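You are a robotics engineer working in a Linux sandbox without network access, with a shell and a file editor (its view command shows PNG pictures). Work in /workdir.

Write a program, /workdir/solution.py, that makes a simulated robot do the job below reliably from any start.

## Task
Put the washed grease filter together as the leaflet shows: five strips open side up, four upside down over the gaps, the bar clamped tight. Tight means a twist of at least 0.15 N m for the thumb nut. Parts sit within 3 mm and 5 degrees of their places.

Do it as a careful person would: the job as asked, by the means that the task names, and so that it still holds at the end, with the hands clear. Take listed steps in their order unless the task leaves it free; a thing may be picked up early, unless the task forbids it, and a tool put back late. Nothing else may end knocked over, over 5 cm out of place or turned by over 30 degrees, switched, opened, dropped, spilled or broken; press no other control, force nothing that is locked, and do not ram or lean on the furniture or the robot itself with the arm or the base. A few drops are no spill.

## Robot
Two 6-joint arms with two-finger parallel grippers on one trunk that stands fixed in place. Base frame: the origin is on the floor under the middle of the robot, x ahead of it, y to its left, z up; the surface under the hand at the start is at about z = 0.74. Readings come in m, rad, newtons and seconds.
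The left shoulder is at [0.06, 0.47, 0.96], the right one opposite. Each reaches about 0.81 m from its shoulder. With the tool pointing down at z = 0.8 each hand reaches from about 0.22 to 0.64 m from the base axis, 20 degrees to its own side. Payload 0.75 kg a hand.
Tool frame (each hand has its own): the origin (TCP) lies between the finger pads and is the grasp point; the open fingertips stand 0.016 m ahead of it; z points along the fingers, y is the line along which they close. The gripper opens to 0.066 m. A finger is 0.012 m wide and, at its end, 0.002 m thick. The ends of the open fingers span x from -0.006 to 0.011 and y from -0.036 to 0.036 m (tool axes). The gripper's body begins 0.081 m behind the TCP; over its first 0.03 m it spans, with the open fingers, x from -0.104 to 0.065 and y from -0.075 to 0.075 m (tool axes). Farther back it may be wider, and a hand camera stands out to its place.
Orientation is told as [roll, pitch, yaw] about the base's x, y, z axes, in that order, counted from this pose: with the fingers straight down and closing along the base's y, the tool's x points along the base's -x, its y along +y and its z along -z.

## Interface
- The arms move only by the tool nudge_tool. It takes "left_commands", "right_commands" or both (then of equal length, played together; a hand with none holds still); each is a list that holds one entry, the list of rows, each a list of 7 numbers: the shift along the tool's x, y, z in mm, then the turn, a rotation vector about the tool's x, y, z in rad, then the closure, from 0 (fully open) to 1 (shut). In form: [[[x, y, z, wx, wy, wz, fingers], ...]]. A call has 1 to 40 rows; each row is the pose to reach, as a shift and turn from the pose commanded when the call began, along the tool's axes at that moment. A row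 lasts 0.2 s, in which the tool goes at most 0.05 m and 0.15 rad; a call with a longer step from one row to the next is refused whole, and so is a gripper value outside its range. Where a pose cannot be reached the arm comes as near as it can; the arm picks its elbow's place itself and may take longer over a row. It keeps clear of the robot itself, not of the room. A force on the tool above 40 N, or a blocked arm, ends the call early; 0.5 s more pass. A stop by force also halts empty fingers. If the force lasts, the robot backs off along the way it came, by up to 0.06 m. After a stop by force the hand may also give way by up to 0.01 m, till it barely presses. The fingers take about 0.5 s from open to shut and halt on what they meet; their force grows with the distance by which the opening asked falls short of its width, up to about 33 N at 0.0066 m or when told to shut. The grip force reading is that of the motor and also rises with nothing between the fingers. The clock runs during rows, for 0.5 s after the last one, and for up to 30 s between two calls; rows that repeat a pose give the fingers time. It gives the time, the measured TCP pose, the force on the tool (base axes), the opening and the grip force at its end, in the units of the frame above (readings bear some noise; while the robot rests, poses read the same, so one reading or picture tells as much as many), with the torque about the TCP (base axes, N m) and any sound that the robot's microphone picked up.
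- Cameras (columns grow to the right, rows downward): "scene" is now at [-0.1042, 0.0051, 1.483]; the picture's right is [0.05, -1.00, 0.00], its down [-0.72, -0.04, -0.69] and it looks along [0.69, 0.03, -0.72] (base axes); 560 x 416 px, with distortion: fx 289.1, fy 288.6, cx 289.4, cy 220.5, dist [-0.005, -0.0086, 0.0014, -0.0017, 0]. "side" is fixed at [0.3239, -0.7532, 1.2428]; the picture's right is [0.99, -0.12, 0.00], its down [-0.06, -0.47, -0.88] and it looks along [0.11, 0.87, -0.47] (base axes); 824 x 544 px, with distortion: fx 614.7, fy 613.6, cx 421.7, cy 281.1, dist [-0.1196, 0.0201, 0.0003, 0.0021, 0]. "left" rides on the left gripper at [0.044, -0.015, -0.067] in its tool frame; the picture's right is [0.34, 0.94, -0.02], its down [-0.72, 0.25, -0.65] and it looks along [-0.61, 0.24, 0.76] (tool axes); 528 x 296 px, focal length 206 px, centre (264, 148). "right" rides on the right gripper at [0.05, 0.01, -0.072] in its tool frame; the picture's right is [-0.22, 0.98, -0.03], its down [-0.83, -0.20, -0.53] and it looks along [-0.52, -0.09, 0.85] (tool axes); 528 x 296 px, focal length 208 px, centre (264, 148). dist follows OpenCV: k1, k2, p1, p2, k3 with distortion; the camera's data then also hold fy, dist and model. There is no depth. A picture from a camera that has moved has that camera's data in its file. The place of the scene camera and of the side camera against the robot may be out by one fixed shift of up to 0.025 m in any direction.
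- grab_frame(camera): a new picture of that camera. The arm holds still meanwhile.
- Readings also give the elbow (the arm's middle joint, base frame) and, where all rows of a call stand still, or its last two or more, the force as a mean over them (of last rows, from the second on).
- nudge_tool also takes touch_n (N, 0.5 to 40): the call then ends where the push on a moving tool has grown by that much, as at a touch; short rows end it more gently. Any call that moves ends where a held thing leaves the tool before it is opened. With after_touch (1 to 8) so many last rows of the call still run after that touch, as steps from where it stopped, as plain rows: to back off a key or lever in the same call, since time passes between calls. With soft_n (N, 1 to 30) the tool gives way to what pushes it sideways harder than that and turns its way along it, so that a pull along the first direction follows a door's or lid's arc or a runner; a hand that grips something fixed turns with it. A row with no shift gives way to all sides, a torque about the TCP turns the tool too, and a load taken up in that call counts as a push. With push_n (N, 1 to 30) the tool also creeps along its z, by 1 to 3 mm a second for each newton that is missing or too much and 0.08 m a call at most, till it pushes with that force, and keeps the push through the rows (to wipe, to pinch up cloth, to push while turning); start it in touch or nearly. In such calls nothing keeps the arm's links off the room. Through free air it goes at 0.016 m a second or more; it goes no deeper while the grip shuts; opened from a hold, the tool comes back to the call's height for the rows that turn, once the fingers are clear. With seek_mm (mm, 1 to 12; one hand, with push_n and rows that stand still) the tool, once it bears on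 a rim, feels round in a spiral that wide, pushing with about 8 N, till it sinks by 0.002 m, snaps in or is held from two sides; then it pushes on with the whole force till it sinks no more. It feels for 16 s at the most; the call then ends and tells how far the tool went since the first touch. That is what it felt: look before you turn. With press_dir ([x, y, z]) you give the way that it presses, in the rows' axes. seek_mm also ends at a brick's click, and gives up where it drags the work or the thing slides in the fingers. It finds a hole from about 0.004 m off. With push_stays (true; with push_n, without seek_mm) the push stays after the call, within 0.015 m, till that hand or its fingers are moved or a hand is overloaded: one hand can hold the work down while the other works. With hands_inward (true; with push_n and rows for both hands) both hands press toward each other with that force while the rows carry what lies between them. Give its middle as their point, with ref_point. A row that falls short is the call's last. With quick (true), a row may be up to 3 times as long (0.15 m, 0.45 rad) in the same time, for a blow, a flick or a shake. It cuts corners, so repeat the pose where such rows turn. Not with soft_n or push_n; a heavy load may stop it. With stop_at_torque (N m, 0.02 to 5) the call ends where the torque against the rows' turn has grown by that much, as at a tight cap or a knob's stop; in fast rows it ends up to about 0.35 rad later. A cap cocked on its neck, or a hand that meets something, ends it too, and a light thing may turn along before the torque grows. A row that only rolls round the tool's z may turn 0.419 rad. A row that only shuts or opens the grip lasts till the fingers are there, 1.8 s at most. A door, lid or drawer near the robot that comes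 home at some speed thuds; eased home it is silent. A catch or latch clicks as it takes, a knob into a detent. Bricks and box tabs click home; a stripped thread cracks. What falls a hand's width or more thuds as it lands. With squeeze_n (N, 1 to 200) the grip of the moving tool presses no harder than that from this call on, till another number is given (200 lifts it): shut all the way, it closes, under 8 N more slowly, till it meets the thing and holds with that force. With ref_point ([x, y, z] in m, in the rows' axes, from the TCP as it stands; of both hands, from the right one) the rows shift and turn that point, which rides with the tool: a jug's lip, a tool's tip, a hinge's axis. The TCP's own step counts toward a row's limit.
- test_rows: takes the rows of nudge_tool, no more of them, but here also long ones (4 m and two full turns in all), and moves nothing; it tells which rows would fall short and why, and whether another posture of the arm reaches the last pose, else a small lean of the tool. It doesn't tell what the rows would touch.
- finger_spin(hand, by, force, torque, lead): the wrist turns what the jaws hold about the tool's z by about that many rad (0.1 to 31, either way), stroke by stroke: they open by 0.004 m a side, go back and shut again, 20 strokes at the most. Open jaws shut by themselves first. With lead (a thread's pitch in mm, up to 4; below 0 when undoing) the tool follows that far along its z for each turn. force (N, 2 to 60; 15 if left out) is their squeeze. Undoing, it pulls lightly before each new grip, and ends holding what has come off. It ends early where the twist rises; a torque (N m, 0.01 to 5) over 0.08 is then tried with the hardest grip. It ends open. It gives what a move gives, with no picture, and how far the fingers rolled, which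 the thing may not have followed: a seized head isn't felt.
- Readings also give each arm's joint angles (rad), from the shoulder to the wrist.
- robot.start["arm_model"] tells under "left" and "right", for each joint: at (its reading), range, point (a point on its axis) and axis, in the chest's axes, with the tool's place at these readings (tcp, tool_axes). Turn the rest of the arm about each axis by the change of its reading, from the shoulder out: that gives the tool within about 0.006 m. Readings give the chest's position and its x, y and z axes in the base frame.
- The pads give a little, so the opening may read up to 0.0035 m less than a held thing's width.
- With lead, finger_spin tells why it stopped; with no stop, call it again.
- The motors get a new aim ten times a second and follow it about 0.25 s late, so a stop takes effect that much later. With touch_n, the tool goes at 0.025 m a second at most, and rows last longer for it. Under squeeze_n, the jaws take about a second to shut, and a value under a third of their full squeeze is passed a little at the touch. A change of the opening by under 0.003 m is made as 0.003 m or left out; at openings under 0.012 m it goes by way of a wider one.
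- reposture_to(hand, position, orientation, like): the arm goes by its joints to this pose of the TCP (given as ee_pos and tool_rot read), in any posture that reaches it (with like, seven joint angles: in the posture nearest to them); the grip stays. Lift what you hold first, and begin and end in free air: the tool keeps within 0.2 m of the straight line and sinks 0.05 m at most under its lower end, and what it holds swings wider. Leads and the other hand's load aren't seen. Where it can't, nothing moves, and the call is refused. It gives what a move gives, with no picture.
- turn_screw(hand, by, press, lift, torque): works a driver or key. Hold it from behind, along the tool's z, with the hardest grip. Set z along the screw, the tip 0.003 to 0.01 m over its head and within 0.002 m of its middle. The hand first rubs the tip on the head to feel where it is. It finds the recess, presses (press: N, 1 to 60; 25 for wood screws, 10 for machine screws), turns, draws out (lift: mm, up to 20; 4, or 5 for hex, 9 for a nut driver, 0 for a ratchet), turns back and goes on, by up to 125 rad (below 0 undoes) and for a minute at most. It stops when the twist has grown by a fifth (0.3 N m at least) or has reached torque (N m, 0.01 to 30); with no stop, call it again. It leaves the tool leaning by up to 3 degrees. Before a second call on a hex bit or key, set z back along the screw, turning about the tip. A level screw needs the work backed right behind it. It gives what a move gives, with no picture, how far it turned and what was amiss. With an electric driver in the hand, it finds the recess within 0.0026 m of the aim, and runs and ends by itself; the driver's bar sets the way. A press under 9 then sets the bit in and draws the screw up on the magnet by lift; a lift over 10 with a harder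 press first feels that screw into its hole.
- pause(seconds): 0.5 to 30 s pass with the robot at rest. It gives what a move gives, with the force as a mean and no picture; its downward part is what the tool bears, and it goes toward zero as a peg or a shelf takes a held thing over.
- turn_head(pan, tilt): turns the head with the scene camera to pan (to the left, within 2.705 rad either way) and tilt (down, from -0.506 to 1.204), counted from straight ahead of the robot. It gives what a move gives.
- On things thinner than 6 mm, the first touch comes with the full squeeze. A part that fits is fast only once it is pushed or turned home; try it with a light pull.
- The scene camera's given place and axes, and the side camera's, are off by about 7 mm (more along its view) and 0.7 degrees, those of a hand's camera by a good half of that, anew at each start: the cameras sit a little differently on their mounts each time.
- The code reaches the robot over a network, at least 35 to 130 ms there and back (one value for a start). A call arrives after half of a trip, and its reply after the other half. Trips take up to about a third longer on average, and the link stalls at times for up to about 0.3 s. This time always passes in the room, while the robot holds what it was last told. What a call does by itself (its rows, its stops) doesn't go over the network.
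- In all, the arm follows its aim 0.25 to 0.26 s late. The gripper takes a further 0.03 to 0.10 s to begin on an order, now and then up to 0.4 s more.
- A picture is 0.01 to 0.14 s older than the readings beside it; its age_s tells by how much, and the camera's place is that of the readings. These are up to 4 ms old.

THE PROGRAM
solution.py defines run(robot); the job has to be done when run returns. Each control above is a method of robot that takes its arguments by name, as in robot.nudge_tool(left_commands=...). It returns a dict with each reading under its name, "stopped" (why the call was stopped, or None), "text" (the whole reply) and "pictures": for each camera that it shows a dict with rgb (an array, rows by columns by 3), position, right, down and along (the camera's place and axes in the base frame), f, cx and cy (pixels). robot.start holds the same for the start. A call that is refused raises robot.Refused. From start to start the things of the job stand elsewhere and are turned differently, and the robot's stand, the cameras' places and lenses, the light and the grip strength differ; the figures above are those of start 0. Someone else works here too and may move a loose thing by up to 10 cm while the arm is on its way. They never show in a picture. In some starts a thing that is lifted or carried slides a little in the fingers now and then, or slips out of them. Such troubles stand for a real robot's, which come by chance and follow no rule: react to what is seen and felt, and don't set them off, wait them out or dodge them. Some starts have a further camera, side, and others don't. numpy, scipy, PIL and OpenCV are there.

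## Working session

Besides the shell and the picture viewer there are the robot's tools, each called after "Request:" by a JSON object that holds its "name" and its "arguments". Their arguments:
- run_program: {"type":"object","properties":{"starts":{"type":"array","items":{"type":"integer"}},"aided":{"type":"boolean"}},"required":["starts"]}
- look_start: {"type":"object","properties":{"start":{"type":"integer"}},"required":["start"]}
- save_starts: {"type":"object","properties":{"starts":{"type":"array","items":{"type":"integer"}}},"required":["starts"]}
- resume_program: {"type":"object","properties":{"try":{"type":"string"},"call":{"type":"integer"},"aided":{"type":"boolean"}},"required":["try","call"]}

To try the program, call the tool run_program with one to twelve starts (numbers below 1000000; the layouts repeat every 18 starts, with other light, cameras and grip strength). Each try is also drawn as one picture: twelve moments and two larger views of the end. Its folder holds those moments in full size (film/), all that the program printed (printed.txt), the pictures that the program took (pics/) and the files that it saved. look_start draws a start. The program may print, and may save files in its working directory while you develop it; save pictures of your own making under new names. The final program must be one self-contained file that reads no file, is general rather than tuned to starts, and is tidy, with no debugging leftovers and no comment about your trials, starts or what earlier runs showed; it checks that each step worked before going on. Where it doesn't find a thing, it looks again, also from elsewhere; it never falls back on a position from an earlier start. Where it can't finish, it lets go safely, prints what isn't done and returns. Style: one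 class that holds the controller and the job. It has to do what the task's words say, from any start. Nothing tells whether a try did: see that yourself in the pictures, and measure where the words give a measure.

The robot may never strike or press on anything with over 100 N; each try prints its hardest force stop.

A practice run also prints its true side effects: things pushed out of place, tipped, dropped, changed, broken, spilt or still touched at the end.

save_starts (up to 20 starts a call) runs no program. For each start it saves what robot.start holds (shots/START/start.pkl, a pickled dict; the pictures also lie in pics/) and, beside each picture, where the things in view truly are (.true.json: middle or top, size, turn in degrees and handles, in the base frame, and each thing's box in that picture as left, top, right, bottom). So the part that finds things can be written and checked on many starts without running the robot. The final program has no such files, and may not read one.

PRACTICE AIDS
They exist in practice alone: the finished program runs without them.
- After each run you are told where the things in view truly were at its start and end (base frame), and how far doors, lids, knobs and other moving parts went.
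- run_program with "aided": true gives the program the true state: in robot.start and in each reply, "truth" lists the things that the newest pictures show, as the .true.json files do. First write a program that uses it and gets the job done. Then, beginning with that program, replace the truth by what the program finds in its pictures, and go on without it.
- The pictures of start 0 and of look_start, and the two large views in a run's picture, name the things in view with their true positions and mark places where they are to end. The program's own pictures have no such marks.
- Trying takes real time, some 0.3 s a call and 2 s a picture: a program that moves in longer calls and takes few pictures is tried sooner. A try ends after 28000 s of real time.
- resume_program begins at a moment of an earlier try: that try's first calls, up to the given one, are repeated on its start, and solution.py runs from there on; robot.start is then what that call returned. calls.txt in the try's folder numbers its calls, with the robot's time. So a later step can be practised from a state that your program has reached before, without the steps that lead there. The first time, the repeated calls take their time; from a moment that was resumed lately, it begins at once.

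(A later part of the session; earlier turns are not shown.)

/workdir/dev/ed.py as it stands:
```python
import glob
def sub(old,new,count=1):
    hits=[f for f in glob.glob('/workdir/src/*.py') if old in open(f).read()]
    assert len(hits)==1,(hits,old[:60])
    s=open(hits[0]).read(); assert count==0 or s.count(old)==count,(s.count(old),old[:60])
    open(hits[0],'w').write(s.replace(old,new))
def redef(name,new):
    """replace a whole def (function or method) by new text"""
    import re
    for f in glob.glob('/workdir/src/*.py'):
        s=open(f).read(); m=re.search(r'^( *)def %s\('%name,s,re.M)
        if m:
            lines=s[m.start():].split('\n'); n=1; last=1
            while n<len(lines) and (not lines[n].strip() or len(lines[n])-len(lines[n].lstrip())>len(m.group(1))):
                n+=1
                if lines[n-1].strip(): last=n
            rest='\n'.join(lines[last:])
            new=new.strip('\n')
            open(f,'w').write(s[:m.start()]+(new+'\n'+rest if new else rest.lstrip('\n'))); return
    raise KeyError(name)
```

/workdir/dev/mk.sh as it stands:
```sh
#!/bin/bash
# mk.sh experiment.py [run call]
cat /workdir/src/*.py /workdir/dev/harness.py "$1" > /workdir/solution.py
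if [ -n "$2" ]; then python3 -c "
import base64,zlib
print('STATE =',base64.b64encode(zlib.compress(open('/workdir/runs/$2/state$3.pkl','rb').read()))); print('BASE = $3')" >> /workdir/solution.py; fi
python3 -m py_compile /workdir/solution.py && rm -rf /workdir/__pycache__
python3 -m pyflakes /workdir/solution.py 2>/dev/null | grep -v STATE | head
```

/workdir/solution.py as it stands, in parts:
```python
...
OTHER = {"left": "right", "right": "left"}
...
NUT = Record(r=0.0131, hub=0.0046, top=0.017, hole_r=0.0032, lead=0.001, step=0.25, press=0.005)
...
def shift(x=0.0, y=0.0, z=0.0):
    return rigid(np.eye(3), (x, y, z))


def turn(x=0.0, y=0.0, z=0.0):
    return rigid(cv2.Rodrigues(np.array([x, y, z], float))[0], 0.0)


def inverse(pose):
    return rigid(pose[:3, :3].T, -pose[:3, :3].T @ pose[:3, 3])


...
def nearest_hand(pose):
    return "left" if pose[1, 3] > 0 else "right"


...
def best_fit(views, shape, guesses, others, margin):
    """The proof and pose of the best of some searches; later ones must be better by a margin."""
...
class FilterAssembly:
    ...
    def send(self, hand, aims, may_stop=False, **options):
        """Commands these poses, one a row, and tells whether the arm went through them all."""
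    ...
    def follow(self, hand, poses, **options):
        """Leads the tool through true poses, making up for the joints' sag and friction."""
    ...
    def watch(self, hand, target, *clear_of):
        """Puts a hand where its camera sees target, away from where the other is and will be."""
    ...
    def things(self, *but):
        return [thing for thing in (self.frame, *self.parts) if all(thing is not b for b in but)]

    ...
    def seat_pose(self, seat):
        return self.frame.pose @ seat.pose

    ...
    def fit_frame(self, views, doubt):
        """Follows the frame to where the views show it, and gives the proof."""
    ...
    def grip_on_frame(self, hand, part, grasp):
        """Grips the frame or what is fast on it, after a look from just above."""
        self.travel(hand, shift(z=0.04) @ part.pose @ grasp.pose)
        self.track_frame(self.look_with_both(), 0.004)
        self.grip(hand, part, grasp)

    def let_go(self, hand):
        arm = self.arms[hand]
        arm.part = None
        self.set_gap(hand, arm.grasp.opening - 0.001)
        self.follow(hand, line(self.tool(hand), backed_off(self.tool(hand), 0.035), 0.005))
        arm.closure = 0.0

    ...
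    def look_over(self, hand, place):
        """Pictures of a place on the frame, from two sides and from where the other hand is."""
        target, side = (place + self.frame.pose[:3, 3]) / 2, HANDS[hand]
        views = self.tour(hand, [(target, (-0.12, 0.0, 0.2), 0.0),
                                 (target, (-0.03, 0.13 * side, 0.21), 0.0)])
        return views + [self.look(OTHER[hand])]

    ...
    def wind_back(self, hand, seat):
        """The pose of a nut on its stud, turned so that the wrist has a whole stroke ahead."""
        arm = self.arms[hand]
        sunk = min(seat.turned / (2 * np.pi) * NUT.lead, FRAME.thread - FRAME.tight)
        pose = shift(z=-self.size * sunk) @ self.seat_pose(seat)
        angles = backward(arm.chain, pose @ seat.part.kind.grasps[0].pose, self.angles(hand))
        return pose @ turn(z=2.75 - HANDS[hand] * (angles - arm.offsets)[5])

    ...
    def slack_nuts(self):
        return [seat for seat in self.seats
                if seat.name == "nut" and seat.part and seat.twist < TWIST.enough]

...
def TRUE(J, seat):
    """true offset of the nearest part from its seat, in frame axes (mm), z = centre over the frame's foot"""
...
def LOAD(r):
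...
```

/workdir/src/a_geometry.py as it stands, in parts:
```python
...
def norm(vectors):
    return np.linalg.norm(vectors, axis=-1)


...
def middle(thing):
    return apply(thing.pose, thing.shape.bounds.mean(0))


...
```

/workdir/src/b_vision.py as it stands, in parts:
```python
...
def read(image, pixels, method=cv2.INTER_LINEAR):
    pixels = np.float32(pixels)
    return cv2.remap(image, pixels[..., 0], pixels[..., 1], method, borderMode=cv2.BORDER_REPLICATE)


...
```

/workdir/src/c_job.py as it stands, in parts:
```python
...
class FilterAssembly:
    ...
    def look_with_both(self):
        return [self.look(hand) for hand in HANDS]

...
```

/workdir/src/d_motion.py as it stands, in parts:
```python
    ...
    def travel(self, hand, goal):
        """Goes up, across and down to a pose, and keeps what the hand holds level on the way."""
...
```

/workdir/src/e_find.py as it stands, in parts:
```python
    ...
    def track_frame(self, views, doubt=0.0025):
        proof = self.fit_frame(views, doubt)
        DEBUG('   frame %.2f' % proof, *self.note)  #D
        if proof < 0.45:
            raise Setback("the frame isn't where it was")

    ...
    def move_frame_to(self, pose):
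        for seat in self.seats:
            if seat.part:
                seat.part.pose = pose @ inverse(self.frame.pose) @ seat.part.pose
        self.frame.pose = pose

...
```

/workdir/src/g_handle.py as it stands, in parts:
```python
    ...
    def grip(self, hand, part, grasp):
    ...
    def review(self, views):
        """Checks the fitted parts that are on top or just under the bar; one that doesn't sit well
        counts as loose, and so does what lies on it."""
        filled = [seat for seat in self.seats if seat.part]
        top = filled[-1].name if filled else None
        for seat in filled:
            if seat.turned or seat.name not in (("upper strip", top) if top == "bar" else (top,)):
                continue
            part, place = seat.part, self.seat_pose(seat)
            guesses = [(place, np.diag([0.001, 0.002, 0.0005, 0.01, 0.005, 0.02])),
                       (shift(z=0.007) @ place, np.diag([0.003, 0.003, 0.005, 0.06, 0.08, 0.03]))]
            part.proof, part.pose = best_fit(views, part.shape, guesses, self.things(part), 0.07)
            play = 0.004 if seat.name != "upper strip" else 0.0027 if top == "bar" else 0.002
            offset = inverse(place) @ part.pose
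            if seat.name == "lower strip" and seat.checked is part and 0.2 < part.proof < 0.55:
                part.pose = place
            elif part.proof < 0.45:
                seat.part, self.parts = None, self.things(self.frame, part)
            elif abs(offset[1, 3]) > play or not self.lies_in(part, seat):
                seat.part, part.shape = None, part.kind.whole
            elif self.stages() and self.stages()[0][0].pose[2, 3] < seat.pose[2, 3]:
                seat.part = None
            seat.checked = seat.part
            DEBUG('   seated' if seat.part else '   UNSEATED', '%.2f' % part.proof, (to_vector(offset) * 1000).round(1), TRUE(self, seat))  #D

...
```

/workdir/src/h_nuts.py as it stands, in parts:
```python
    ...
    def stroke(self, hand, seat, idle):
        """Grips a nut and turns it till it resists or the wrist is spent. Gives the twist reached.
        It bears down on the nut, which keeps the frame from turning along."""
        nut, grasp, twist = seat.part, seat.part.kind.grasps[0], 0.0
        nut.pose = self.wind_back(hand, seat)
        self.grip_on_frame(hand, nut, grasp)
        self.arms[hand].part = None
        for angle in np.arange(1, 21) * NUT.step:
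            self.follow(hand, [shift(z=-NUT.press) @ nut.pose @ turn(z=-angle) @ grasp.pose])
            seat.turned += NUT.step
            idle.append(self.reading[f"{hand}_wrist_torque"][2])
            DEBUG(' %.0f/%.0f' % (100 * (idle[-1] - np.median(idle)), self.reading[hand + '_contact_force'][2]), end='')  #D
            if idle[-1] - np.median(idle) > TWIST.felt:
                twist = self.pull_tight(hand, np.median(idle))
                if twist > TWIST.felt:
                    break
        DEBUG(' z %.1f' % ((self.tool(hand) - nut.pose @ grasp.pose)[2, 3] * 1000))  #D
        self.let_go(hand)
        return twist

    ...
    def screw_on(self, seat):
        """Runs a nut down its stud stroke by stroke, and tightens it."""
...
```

```bash
cd /workdir && cmp solution.py dev/sol_039.py; ls runs/038_start48/state6*; cat > dev/e9.py <<'E'
def probe(J, hand, tag):
    views = J.look_over(hand, J.frame.pose[:3, 3]); T = J.robot.truth; J.fit_frame(views, 0.006); J.fit_frame(views[:2], 0.001); xs = []
    for seat in J.seats[5:9]:
        place = J.seat_pose(seat)
        _, pose = best_fit(views[:2], seat.part.shape, [(place, np.diag([0.001, 0.002, 0.0005, 0.01, 0.005, 0.02]))], J.things(seat.part), 0)
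        xs.append(-(inverse(place) @ pose)[1, 3] * 1000)
    J.robot.tf = [t for t in T if t['name'] == 'filter frame'][0]
    print('PROBE', tag, np.round(xs, 1), '%.2f' % np.mean(xs), [TRUE(J, s)[6:].split()[0] for s in J.seats[5:10]], J.robot.tf['centre'][:2])
def main(r):
    global DEBUG
    DEBUG = lambda *a, **k: None
    J = LOAD(r); seat = J.slack_nuts()[0]; nut, place = seat.part, J.seat_pose(seat); hand = nearest_hand(place); grasp = nut.kind.grasps[0]
    J.watch(OTHER[hand], J.frame.pose[:3, 3], place); probe(J, hand, 'start')
    def grips(n, off):
        for _ in range(n):
            nut.pose = J.wind_back(hand, seat) @ shift(y=off); J.grip_on_frame(hand, nut, grasp); J.let_go(hand)
    print('closing dir', J.wind_back(hand, seat)[:2, 1])
    grips(8, 0); probe(J, hand, 'grips')
    nut.pose = J.wind_back(hand, seat); J.grip_on_frame(hand, nut, grasp)
    for _ in range(4):
        for a in np.r_[1:21, 19:-1:-1] * NUT.step: J.follow(hand, [shift(z=-NUT.press) @ nut.pose @ turn(z=-a) @ grasp.pose])
    J.let_go(hand); probe(J, hand, 'turns')
    for off in (0.002, -0.002):
        grips(5, off); probe(J, hand, 'grips %.3f' % off)
    J.send(hand, [J.arms[hand].command], squeeze_n=100)
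    for off in (0.002, -0.002):
        grips(5, off); probe(J, hand, 'slow grips %.3f' % off)
E
bash dev/mk.sh dev/e9.py 038_start48 661
```

```text
runs/038_start48/state615.pkl
runs/038_start48/state645.pklTraceback (most recent call last):
  File "<string>", line 3, in <module>
    print('STATE =',base64.b64encode(zlib.compress(open('/workdir/runs/038_start48/state661.pkl','rb').read()))); print('BASE = 661')
                                                   ~~~~^^^^^^^^^^^^^^^^^^^^^^^^^^^^^^^^^^^^^^^^^^^^^^^
FileNotFoundError: [Errno 2] No such file or directory: '/workdir/runs/038_start48/state661.pkl'
```

```bash
cd /workdir && grep -n SCREW runs/038_start48/printed.txt; bash dev/mk.sh dev/e9.py 038_start48 645; tail -c 200 solution.py
```

```text
248:SCREW right call 646
316:SCREW left call 1034
GM4Z14p4NaGqzOxpepV1WXH5sbCgStfxujquYHE6YKO9ZgENDp4eoa5JQnt0xS6PkmFAl7b/bzrMVL2dh4cX8lRL9XBGbGLOtfV/GWpnAgMbKmI2PWVSGD1q9t+0Y4LxJww2cwbCQ2NhIdGIkMj0aHRmKERfmgkNjQaNzQS543MeQOip/p/AYLlnZw='
BASE = 645
```

Request:
{"name": "resume_program", "arguments": {"try": "038_start48", "call": 645, "aided": true}}

```text
start 48: the program ran to its end; ended at 1634 s after 503 calls; force stops 0; side effects: none; picture: runs/040_start48/film.png
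truly, at the start (base frame, m): filter frame middle [0.477, 0.007, 0.777], turned -92.0 degrees; baffle strip middle [0.449, 0.187, 0.762], turned 93.0 degrees; baffle strip middle [0.447, 0.239, 0.762], turned -86.0 degrees; baffle strip middle [0.444, 0.291, 0.762], turned 93.0 degrees; baffle strip middle [0.432, 0.347, 0.762], turned 88.0 degrees; baffle strip middle [0.379, 0.41, 0.762], turned 99.0 degrees; baffle strip middle [0.475, -0.173, 0.762], turned -86.0 degrees; baffle strip middle [0.469, -0.222, 0.762], turned -87.0 degrees; baffle strip middle [0.448, -0.276, 0.762], turned -92.0 degrees; baffle strip middle [0.458, -0.324, 0.762], turned -92.0 degrees; clamp bar middle [0.331, 0.008, 0.767], turned 93.0 degrees; thumb nut middle [0.284, 0.237, 0.762], turned -58.0 degrees; thumb nut middle [0.34, -0.274, 0.762], turned 147.0 degrees; filter parts board middle [0.429, 0.013, 0.748], turned -87.0 degrees
truly, at the end (base frame, m): filter frame middle [0.374, -0.038, 0.777], turned -94.0 degrees; baffle strip middle [0.378, 0.012, 0.765], turned 85.0 degrees; baffle strip middle [0.374, -0.038, 0.765], turned -95.0 degrees; baffle strip middle [0.382, 0.061, 0.765], turned 85.0 degrees; baffle strip middle [0.37, -0.087, 0.765], turned 86.0 degrees; baffle strip middle [0.367, -0.137, 0.765], turned 86.0 degrees; baffle strip middle [0.369, -0.114, 0.774], turned -94.0 degrees; baffle strip middle [0.373, -0.064, 0.774], turned -95.0 degrees; baffle strip middle [0.376, -0.013, 0.774], turned -95.0 degrees; baffle strip middle [0.38, 0.035, 0.774], turned -95.0 degrees; clamp bar middle [0.374, -0.039, 0.796], turned 86.0 degrees; thumb nut middle [0.284, 0.238, 0.762], turned -58.0 degrees; thumb nut middle [0.364, -0.168, 0.803], turned 173.0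 degrees; filter parts board middle [0.43, 0.013, 0.748], turned -87.0 degrees; leaflet middle [0.716, 0.192, 0.874], turned -92.0 degrees
PROBE start [ 0.2 -0.6  1.9  1.4] 0.73 ['0.6', '-0.1', '1.2', '0.5', '-0.'] [0.378, -0.063]
closing dir [ 0.39 -0.92]
PROBE grips [-0.5 -1.1  1.   0.9] 0.07 ['-0.5', '-1.2', '0.2', '0.5', '0.'] [0.377, -0.056]
PROBE turns [-0.6 -1.2  0.6  0.7] -0.11 ['-0.5', '-1.1', '0.2', '0.5', '-1.'] [0.377, -0.055]
PROBE grips 0.002 [-0.  -0.6  1.3  1.2] 0.43 ['0.5', '-0.1', '1.2', '0.6', '0.'] [0.377, -0.056]
PROBE grips -0.002 [-2.  -1.6 -0.8 -1.7] -1.52 ['-1.5', '-1.2', '-0.8', '-1.4', '-1.'] [0.375, -0.045]
PROBE slow grips 0.002 [-1.  -0.7 -0.1 -0.7] -0.63 ['-0.6', '-0.2', '0.2', '-1.4', '-0.'] [0.376, -0.047]
PROBE slow grips -0.002 [-2.  -1.8 -0.1 -1.5] -1.36 ['-1.6', '-1.1', '0.2', '-1.3', '-1.'] [0.374, -0.038]
calls 504 rss 157 real 751 cpu 14 robot 1634
```

```bash
cd /workdir/dev && python3 - <<'E'
from ed import *
redef('grip_on_frame','''
    def grip_on_frame(self, hand, part, grasp, slack=0.0):
        """Grips the frame or what is fast on it, after a look from just above. The fingers draw
        the frame to their middle, so within some slack they aim where they did before."""
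        self.travel(hand, shift(z=0.04) @ part.pose @ grasp.pose)
        pose, aim = self.frame.pose, middle(part)
        self.track_frame(self.look_with_both(), 0.004)
        if norm(middle(part) - aim) < slack:
            self.move_frame_to(pose)
        self.grip(hand, part, grasp)
''')
sub('self.grip_on_frame(hand, nut, grasp)','self.grip_on_frame(hand, nut, grasp, 0.003)')
sub('0.0027 if top == "bar" else 0.002','0.0025 if top == "bar" else 0.0016')
E
cd ..; python3 - <<'E'
s=open('/workdir/dev/e9.py').read()
s=s[:s.index('def main')]+'''def main(r):
    global DEBUG
    def DEBUG(*a, **k):
        if str(a[0]).startswith(('   frame', '   NUT')): print(*[str(x).strip() for x in a[::2]], end='; ')
    J = LOAD(r); seat = J.slack_nuts()[0]; hand = nearest_hand(J.seat_pose(seat))
    J.watch(OTHER[hand], J.frame.pose[:3, 3], J.seat_pose(seat)); probe(J, hand, 'start')
    J.screw_on(seat); probe(J, hand, 'screwed %.2f' % seat.twist)
'''
open('/workdir/dev/e10.py','w').write(s)
E
grep -m1 SCREW runs/038_start5[025]/printed.txt; bash dev/mk.sh dev/e10.py 038_start48 645
```

```text
runs/038_start50/printed.txt:SCREW right call 670
runs/038_start52/printed.txt:SCREW right call 578
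runs/038_start55/printed.txt:SCREW right call 670
```

Request:
{"name": "resume_program", "arguments": {"try": "038_start48", "call": 645, "aided": true}}

```text
start 48: the program ran to its end; ended at 1521 s after 397 calls; force stops 0; side effects: none; picture: runs/041_start48/film.png
truly, at the start (base frame, m): filter frame middle [0.477, 0.007, 0.777], turned -92.0 degrees; baffle strip middle [0.449, 0.187, 0.762], turned 93.0 degrees; baffle strip middle [0.447, 0.239, 0.762], turned -86.0 degrees; baffle strip middle [0.444, 0.291, 0.762], turned 93.0 degrees; baffle strip middle [0.432, 0.347, 0.762], turned 88.0 degrees; baffle strip middle [0.379, 0.41, 0.762], turned 99.0 degrees; baffle strip middle [0.475, -0.173, 0.762], turned -86.0 degrees; baffle strip middle [0.469, -0.222, 0.762], turned -87.0 degrees; baffle strip middle [0.448, -0.276, 0.762], turned -92.0 degrees; baffle strip middle [0.458, -0.324, 0.762], turned -92.0 degrees; clamp bar middle [0.331, 0.008, 0.767], turned 93.0 degrees; thumb nut middle [0.284, 0.237, 0.762], turned -58.0 degrees; thumb nut middle [0.34, -0.274, 0.762], turned 147.0 degrees; filter parts board middle [0.429, 0.013, 0.748], turned -87.0 degrees
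truly, at the end (base frame, m): filter frame middle [0.379, -0.062, 0.777], turned -91.0 degrees; baffle strip middle [0.38, -0.012, 0.765], turned 89.0 degrees; baffle strip middle [0.379, -0.062, 0.765], turned -91.0 degrees; baffle strip middle [0.382, 0.037, 0.765], turned 89.0 degrees; baffle strip middle [0.378, -0.111, 0.765], turned 89.0 degrees; baffle strip middle [0.378, -0.161, 0.765], turned 89.0 degrees; baffle strip middle [0.377, -0.136, 0.774], turned -91.0 degrees; baffle strip middle [0.379, -0.087, 0.774], turned -91.0 degrees; baffle strip middle [0.38, -0.036, 0.774], turned -91.0 degrees; baffle strip middle [0.381, 0.013, 0.774], turned -91.0 degrees; clamp bar middle [0.379, -0.062, 0.796], turned 89.0 degrees; thumb nut middle [0.284, 0.238, 0.762], turned -58.0 degrees; thumb nut middle [0.376, -0.193, 0.796], turned -33.0 degrees; filter parts board middle [0.43, 0.014, 0.748], turned -87.0 degrees; leaflet middle [0.716, 0.192, 0.874], turned -92.0 degrees
PROBE start [ 0.1 -0.6  1.9  1.5] 0.73 ['0.6', '-0.1', '1.2', '0.5', '0.'] [0.378, -0.063]
frame 0.75 [ 0.2 -0.2  0.8]; frame 0.77 [ 0.8 -0.3  0.5]; frame 0.76 [ 1.3 -0.3 -0.7]; frame 0.77 [ 0.8 -0.3 -0.2]; frame 0.78 [ 1.1 -0.3 -0.5]; frame 0.77 [ 1.3 -0.4  0.8]; frame 0.76 [ 1.6 -0.5 -0.5]; frame 0.75 [ 1.8 -0.8  0. ]; frame 0.77 [ 1.2 -0.8  0.6]; frame 0.73 [ 1.5 -1.1  1.1]; NUT turns 6.4 proof 0.72 height 0.2 TRUE [ 0.7 -2.8 42. ]; PROBE screwed 0.29 [ 0.2 -0.5  1.8  1.3] 0.68 ['0.5', '-0.1', '1.2', '0.5', '0.'] [0.379, -0.062]
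calls 398 rss 153 real 783 cpu 6 robot 1521
```

```bash
cd /workdir && cat dev/final.sh && bash dev/final.sh && python3 dev/lint.py; awk 'length>100' solution.py | wc -l; grep -n -i "debug\|truth\|start [0-9]" solution.py; wc -l solution.py; cp solution.py dev/sol_042.py; diff dev/sol_039.py solution.py
```

```text
#!/bin/bash
cd /workdir
{ for f in src/*.py; do grep -v '#D$' $f; done; printf '\n\ndef run(robot):\n    FilterAssembly(robot).run()\n'; } > solution.py
python3 -m py_compile solution.py && rm -rf __pycache__; wc -l solution.py
2189 solution.py
unused def __init__
kw indexing
kw borderMode
kw flags
kw ftol
kw max_nfev
kw push_n
kw seek_mm
kw keepdims
kw reverse
0
2189 solution.py
1843,1844c1843,1845
<     def grip_on_frame(self, hand, part, grasp):
<         """Grips the frame or what is fast on it, after a look from just above."""
---
>     def grip_on_frame(self, hand, part, grasp, slack=0.0):
>         """Grips the frame or what is fast on it, after a look from just above. The fingers draw
>         the frame to their middle, so within some slack they aim where they did before."""
1845a1847
>         pose, aim = self.frame.pose, middle(part)
1846a1849,1850
>         if norm(middle(part) - aim) < slack:
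>             self.move_frame_to(pose)
1985c1989
<             play = 0.004 if seat.name != "upper strip" else 0.0027 if top == "bar" else 0.002
---
>             play = 0.004 if seat.name != "upper strip" else 0.0025 if top == "bar" else 0.0016
2082c2086
<         self.grip_on_frame(hand, nut, grasp)
---
>         self.grip_on_frame(hand, nut, grasp, 0.003)
```

```bash
cd /workdir && cat /tmp/chk.py; cat dev/sum.sh
```

```text
import numpy as np
D={112:"456 16 781 -88;454 64 769 93;456 16 769 93;459 -32 769 93;461 -80 769 -88;452 112 769 92;460 -56 777 92;453 87 777 93;456 -8 777 92;454 41 777 93;456 15 799 92;450 143 799 0;461 -111 799 0",
113:"415 -61 764 -99;423 -15 753 81;430 30 753 81;416 -61 753 81;409 -106 753 -99;402 -152 753 81;405 -130 761 -99;412 -83 761 -99;419 -37 761 -99;426 6 761 -99;416 -61 782 -99;434 59 782 0;397 -181 782 0",
114:"417 -39 764 -97;423 7 753 83;428 53 753 -97;417 -39 753 83;412 -85 753 83;407 -130 753 -97;415 -61 761 -97;410 -108 761 -97;426 31 761 -96;421 -16 761 -97;417 -39 782 -96;431 82 782 0;403 -160 782 0",
115:"455 -5 776 -78;465 -50 765 -78;446 40 765 102;456 -4 765 102;475 -95 765 -78;437 86 765 102;451 19 773 -78;441 64 773 -78;470 -72 773 102;461 -27 773 -78;456 -5 794 102;430 114 794 0;480 -124 794 0",
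116:"450 -82 778 -84;446 -39 767 96;451 -82 767 96;441 6 767 96;455 -126 767 96;459 -170 767 -84;457 -149 775 96;453 -106 775 95;449 -62 775 95;444 -19 775 -84;451 -83 795 -84;439 34 795 0;462 -198 795 0",
117:"456 0 780 -115;477 41 768 64;457 0 768 65;437 -41 768 65;496 82 768 64;418 -82 768 -115;467 21 776 -115;486 62 776 -115;427 -61 776 -114;446 -21 776 -116;457 0 797 65;508 109 797 0;405 -109 797 0",
118:"432 62 785 -79;442 14 773 101;424 110 773 101;432 62 773 101;414 158 773 -79;451 -34 773 101;436 39 781 -79;446 -11 781 -79;428 85 781 -80;419 133 781 -79;433 61 803 101;408 188 803 0;456 -65 803 0",
119:"488 182 769 -100;497 231 757 80;489 182 757 80;480 133 757 80;505 280 757 80;471 85 757 -100;485 157 765 -100;476 110 765 -99;501 256 765 80;493 208 765 -100;488 182 788 80;466 54 788 0;510 311 788 0",
120:"375 -64 777 -92;377 -15 765 88;375 -65 765 -92;379 34 765 88;374 -114 765 88;372 -163 765 88;373 -139 774 -92;373 -88 774 -92;375 -38 774 -92;378 10 774 -92;374 -64 796 -92;379 66 796 0;370 -195 796 0",
121:"524 36 780 -110;541 81 768 71;557 126 768 70;524 36 768 -110;509 -9 768 70;493 -55 768 70;550 105 776 -109;534 60 776 -110;501 -33 776 70;517 14 776 71;526 36 798 70;567 155 798 0;482 -83 798 0",
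122:"417 -53 770 -93;422 46 758 -93;420 -4 758 87;418 -53 758 87;414 -103 758 87;413 -152 758 87;417 -79 766 87;414 -126 766 -92;418 -28 766 -93;421 22 766 -92;417 -53 788 87;423 77 788 0;411 -183 788 0",
123:"454 -27 785 -92;453 -77 772 88;455 23 772 88;454 -27 772 88;457 74 772 -92;452 -128 772 88;457 47 781 -92;452 -102 781 88;453 -51 781 89;455 -1 781 89;454 -26 804 89;458 107 804 0;450 -161 804 0"}
for k,s in D.items():
    A=np.array([r.split() for r in s.split(';')],float); F=A[0]; d=A[11,:2]-A[12,:2]; size=np.hypot(*d)/263; u=d/np.hypot(*d); R=np.array([u,[-u[1],u[0]]])
    P=(A[1:11,:2]-F[:2])@R.T; p=50*size
    e=P.copy(); e[:5,0]-=np.rint(P[:5,0]/p)*p; e[5:9,0]-=(np.rint(P[5:9,0]/p-.5)+.5)*p
    n=np.hypot(*e.T); ang=np.abs((A[1:11,3]-F[3]+90)%180-90)
    print(k,'slots',sorted(np.rint(2*P[:9,0]/p).astype(int).tolist())==list(range(-4,5)),'worst mm: lower %.1f upper %.1f bar %.1f'%(n[:5].max(),n[5:9].max(),n[9]),'deg',ang.max(),'z/size',((A[[1,6,10,11,12],2]-F[2])/size).round())
#!/bin/bash
for d in /workdir/runs/$1_start*; do echo "== $(basename $d) moves $(grep -c MOVE $d/printed.txt) holds $(grep -c '   hold' $d/printed.txt)"; grep -E "Setback|at call|Not done|Traceback|Error|UNSEAT|SOUND|NUT|FINAL|The filter" $d/printed.txt | sed -e 's/; the commanded pose.*//' | cut -c1-170 | sed -z 's/\n   at call/ @/g'; done
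```

```bash
cd /workdir && cmp solution.py dev/sol_042.py && echo same && ls runs | tail -5 && tail -5 solution.py
```

```text
same
039_start121
039_start122
039_start123
040_start48
041_start48
            print("The filter is put together and both nuts are tight.")


def run(robot):
    FilterAssembly(robot).run()
```

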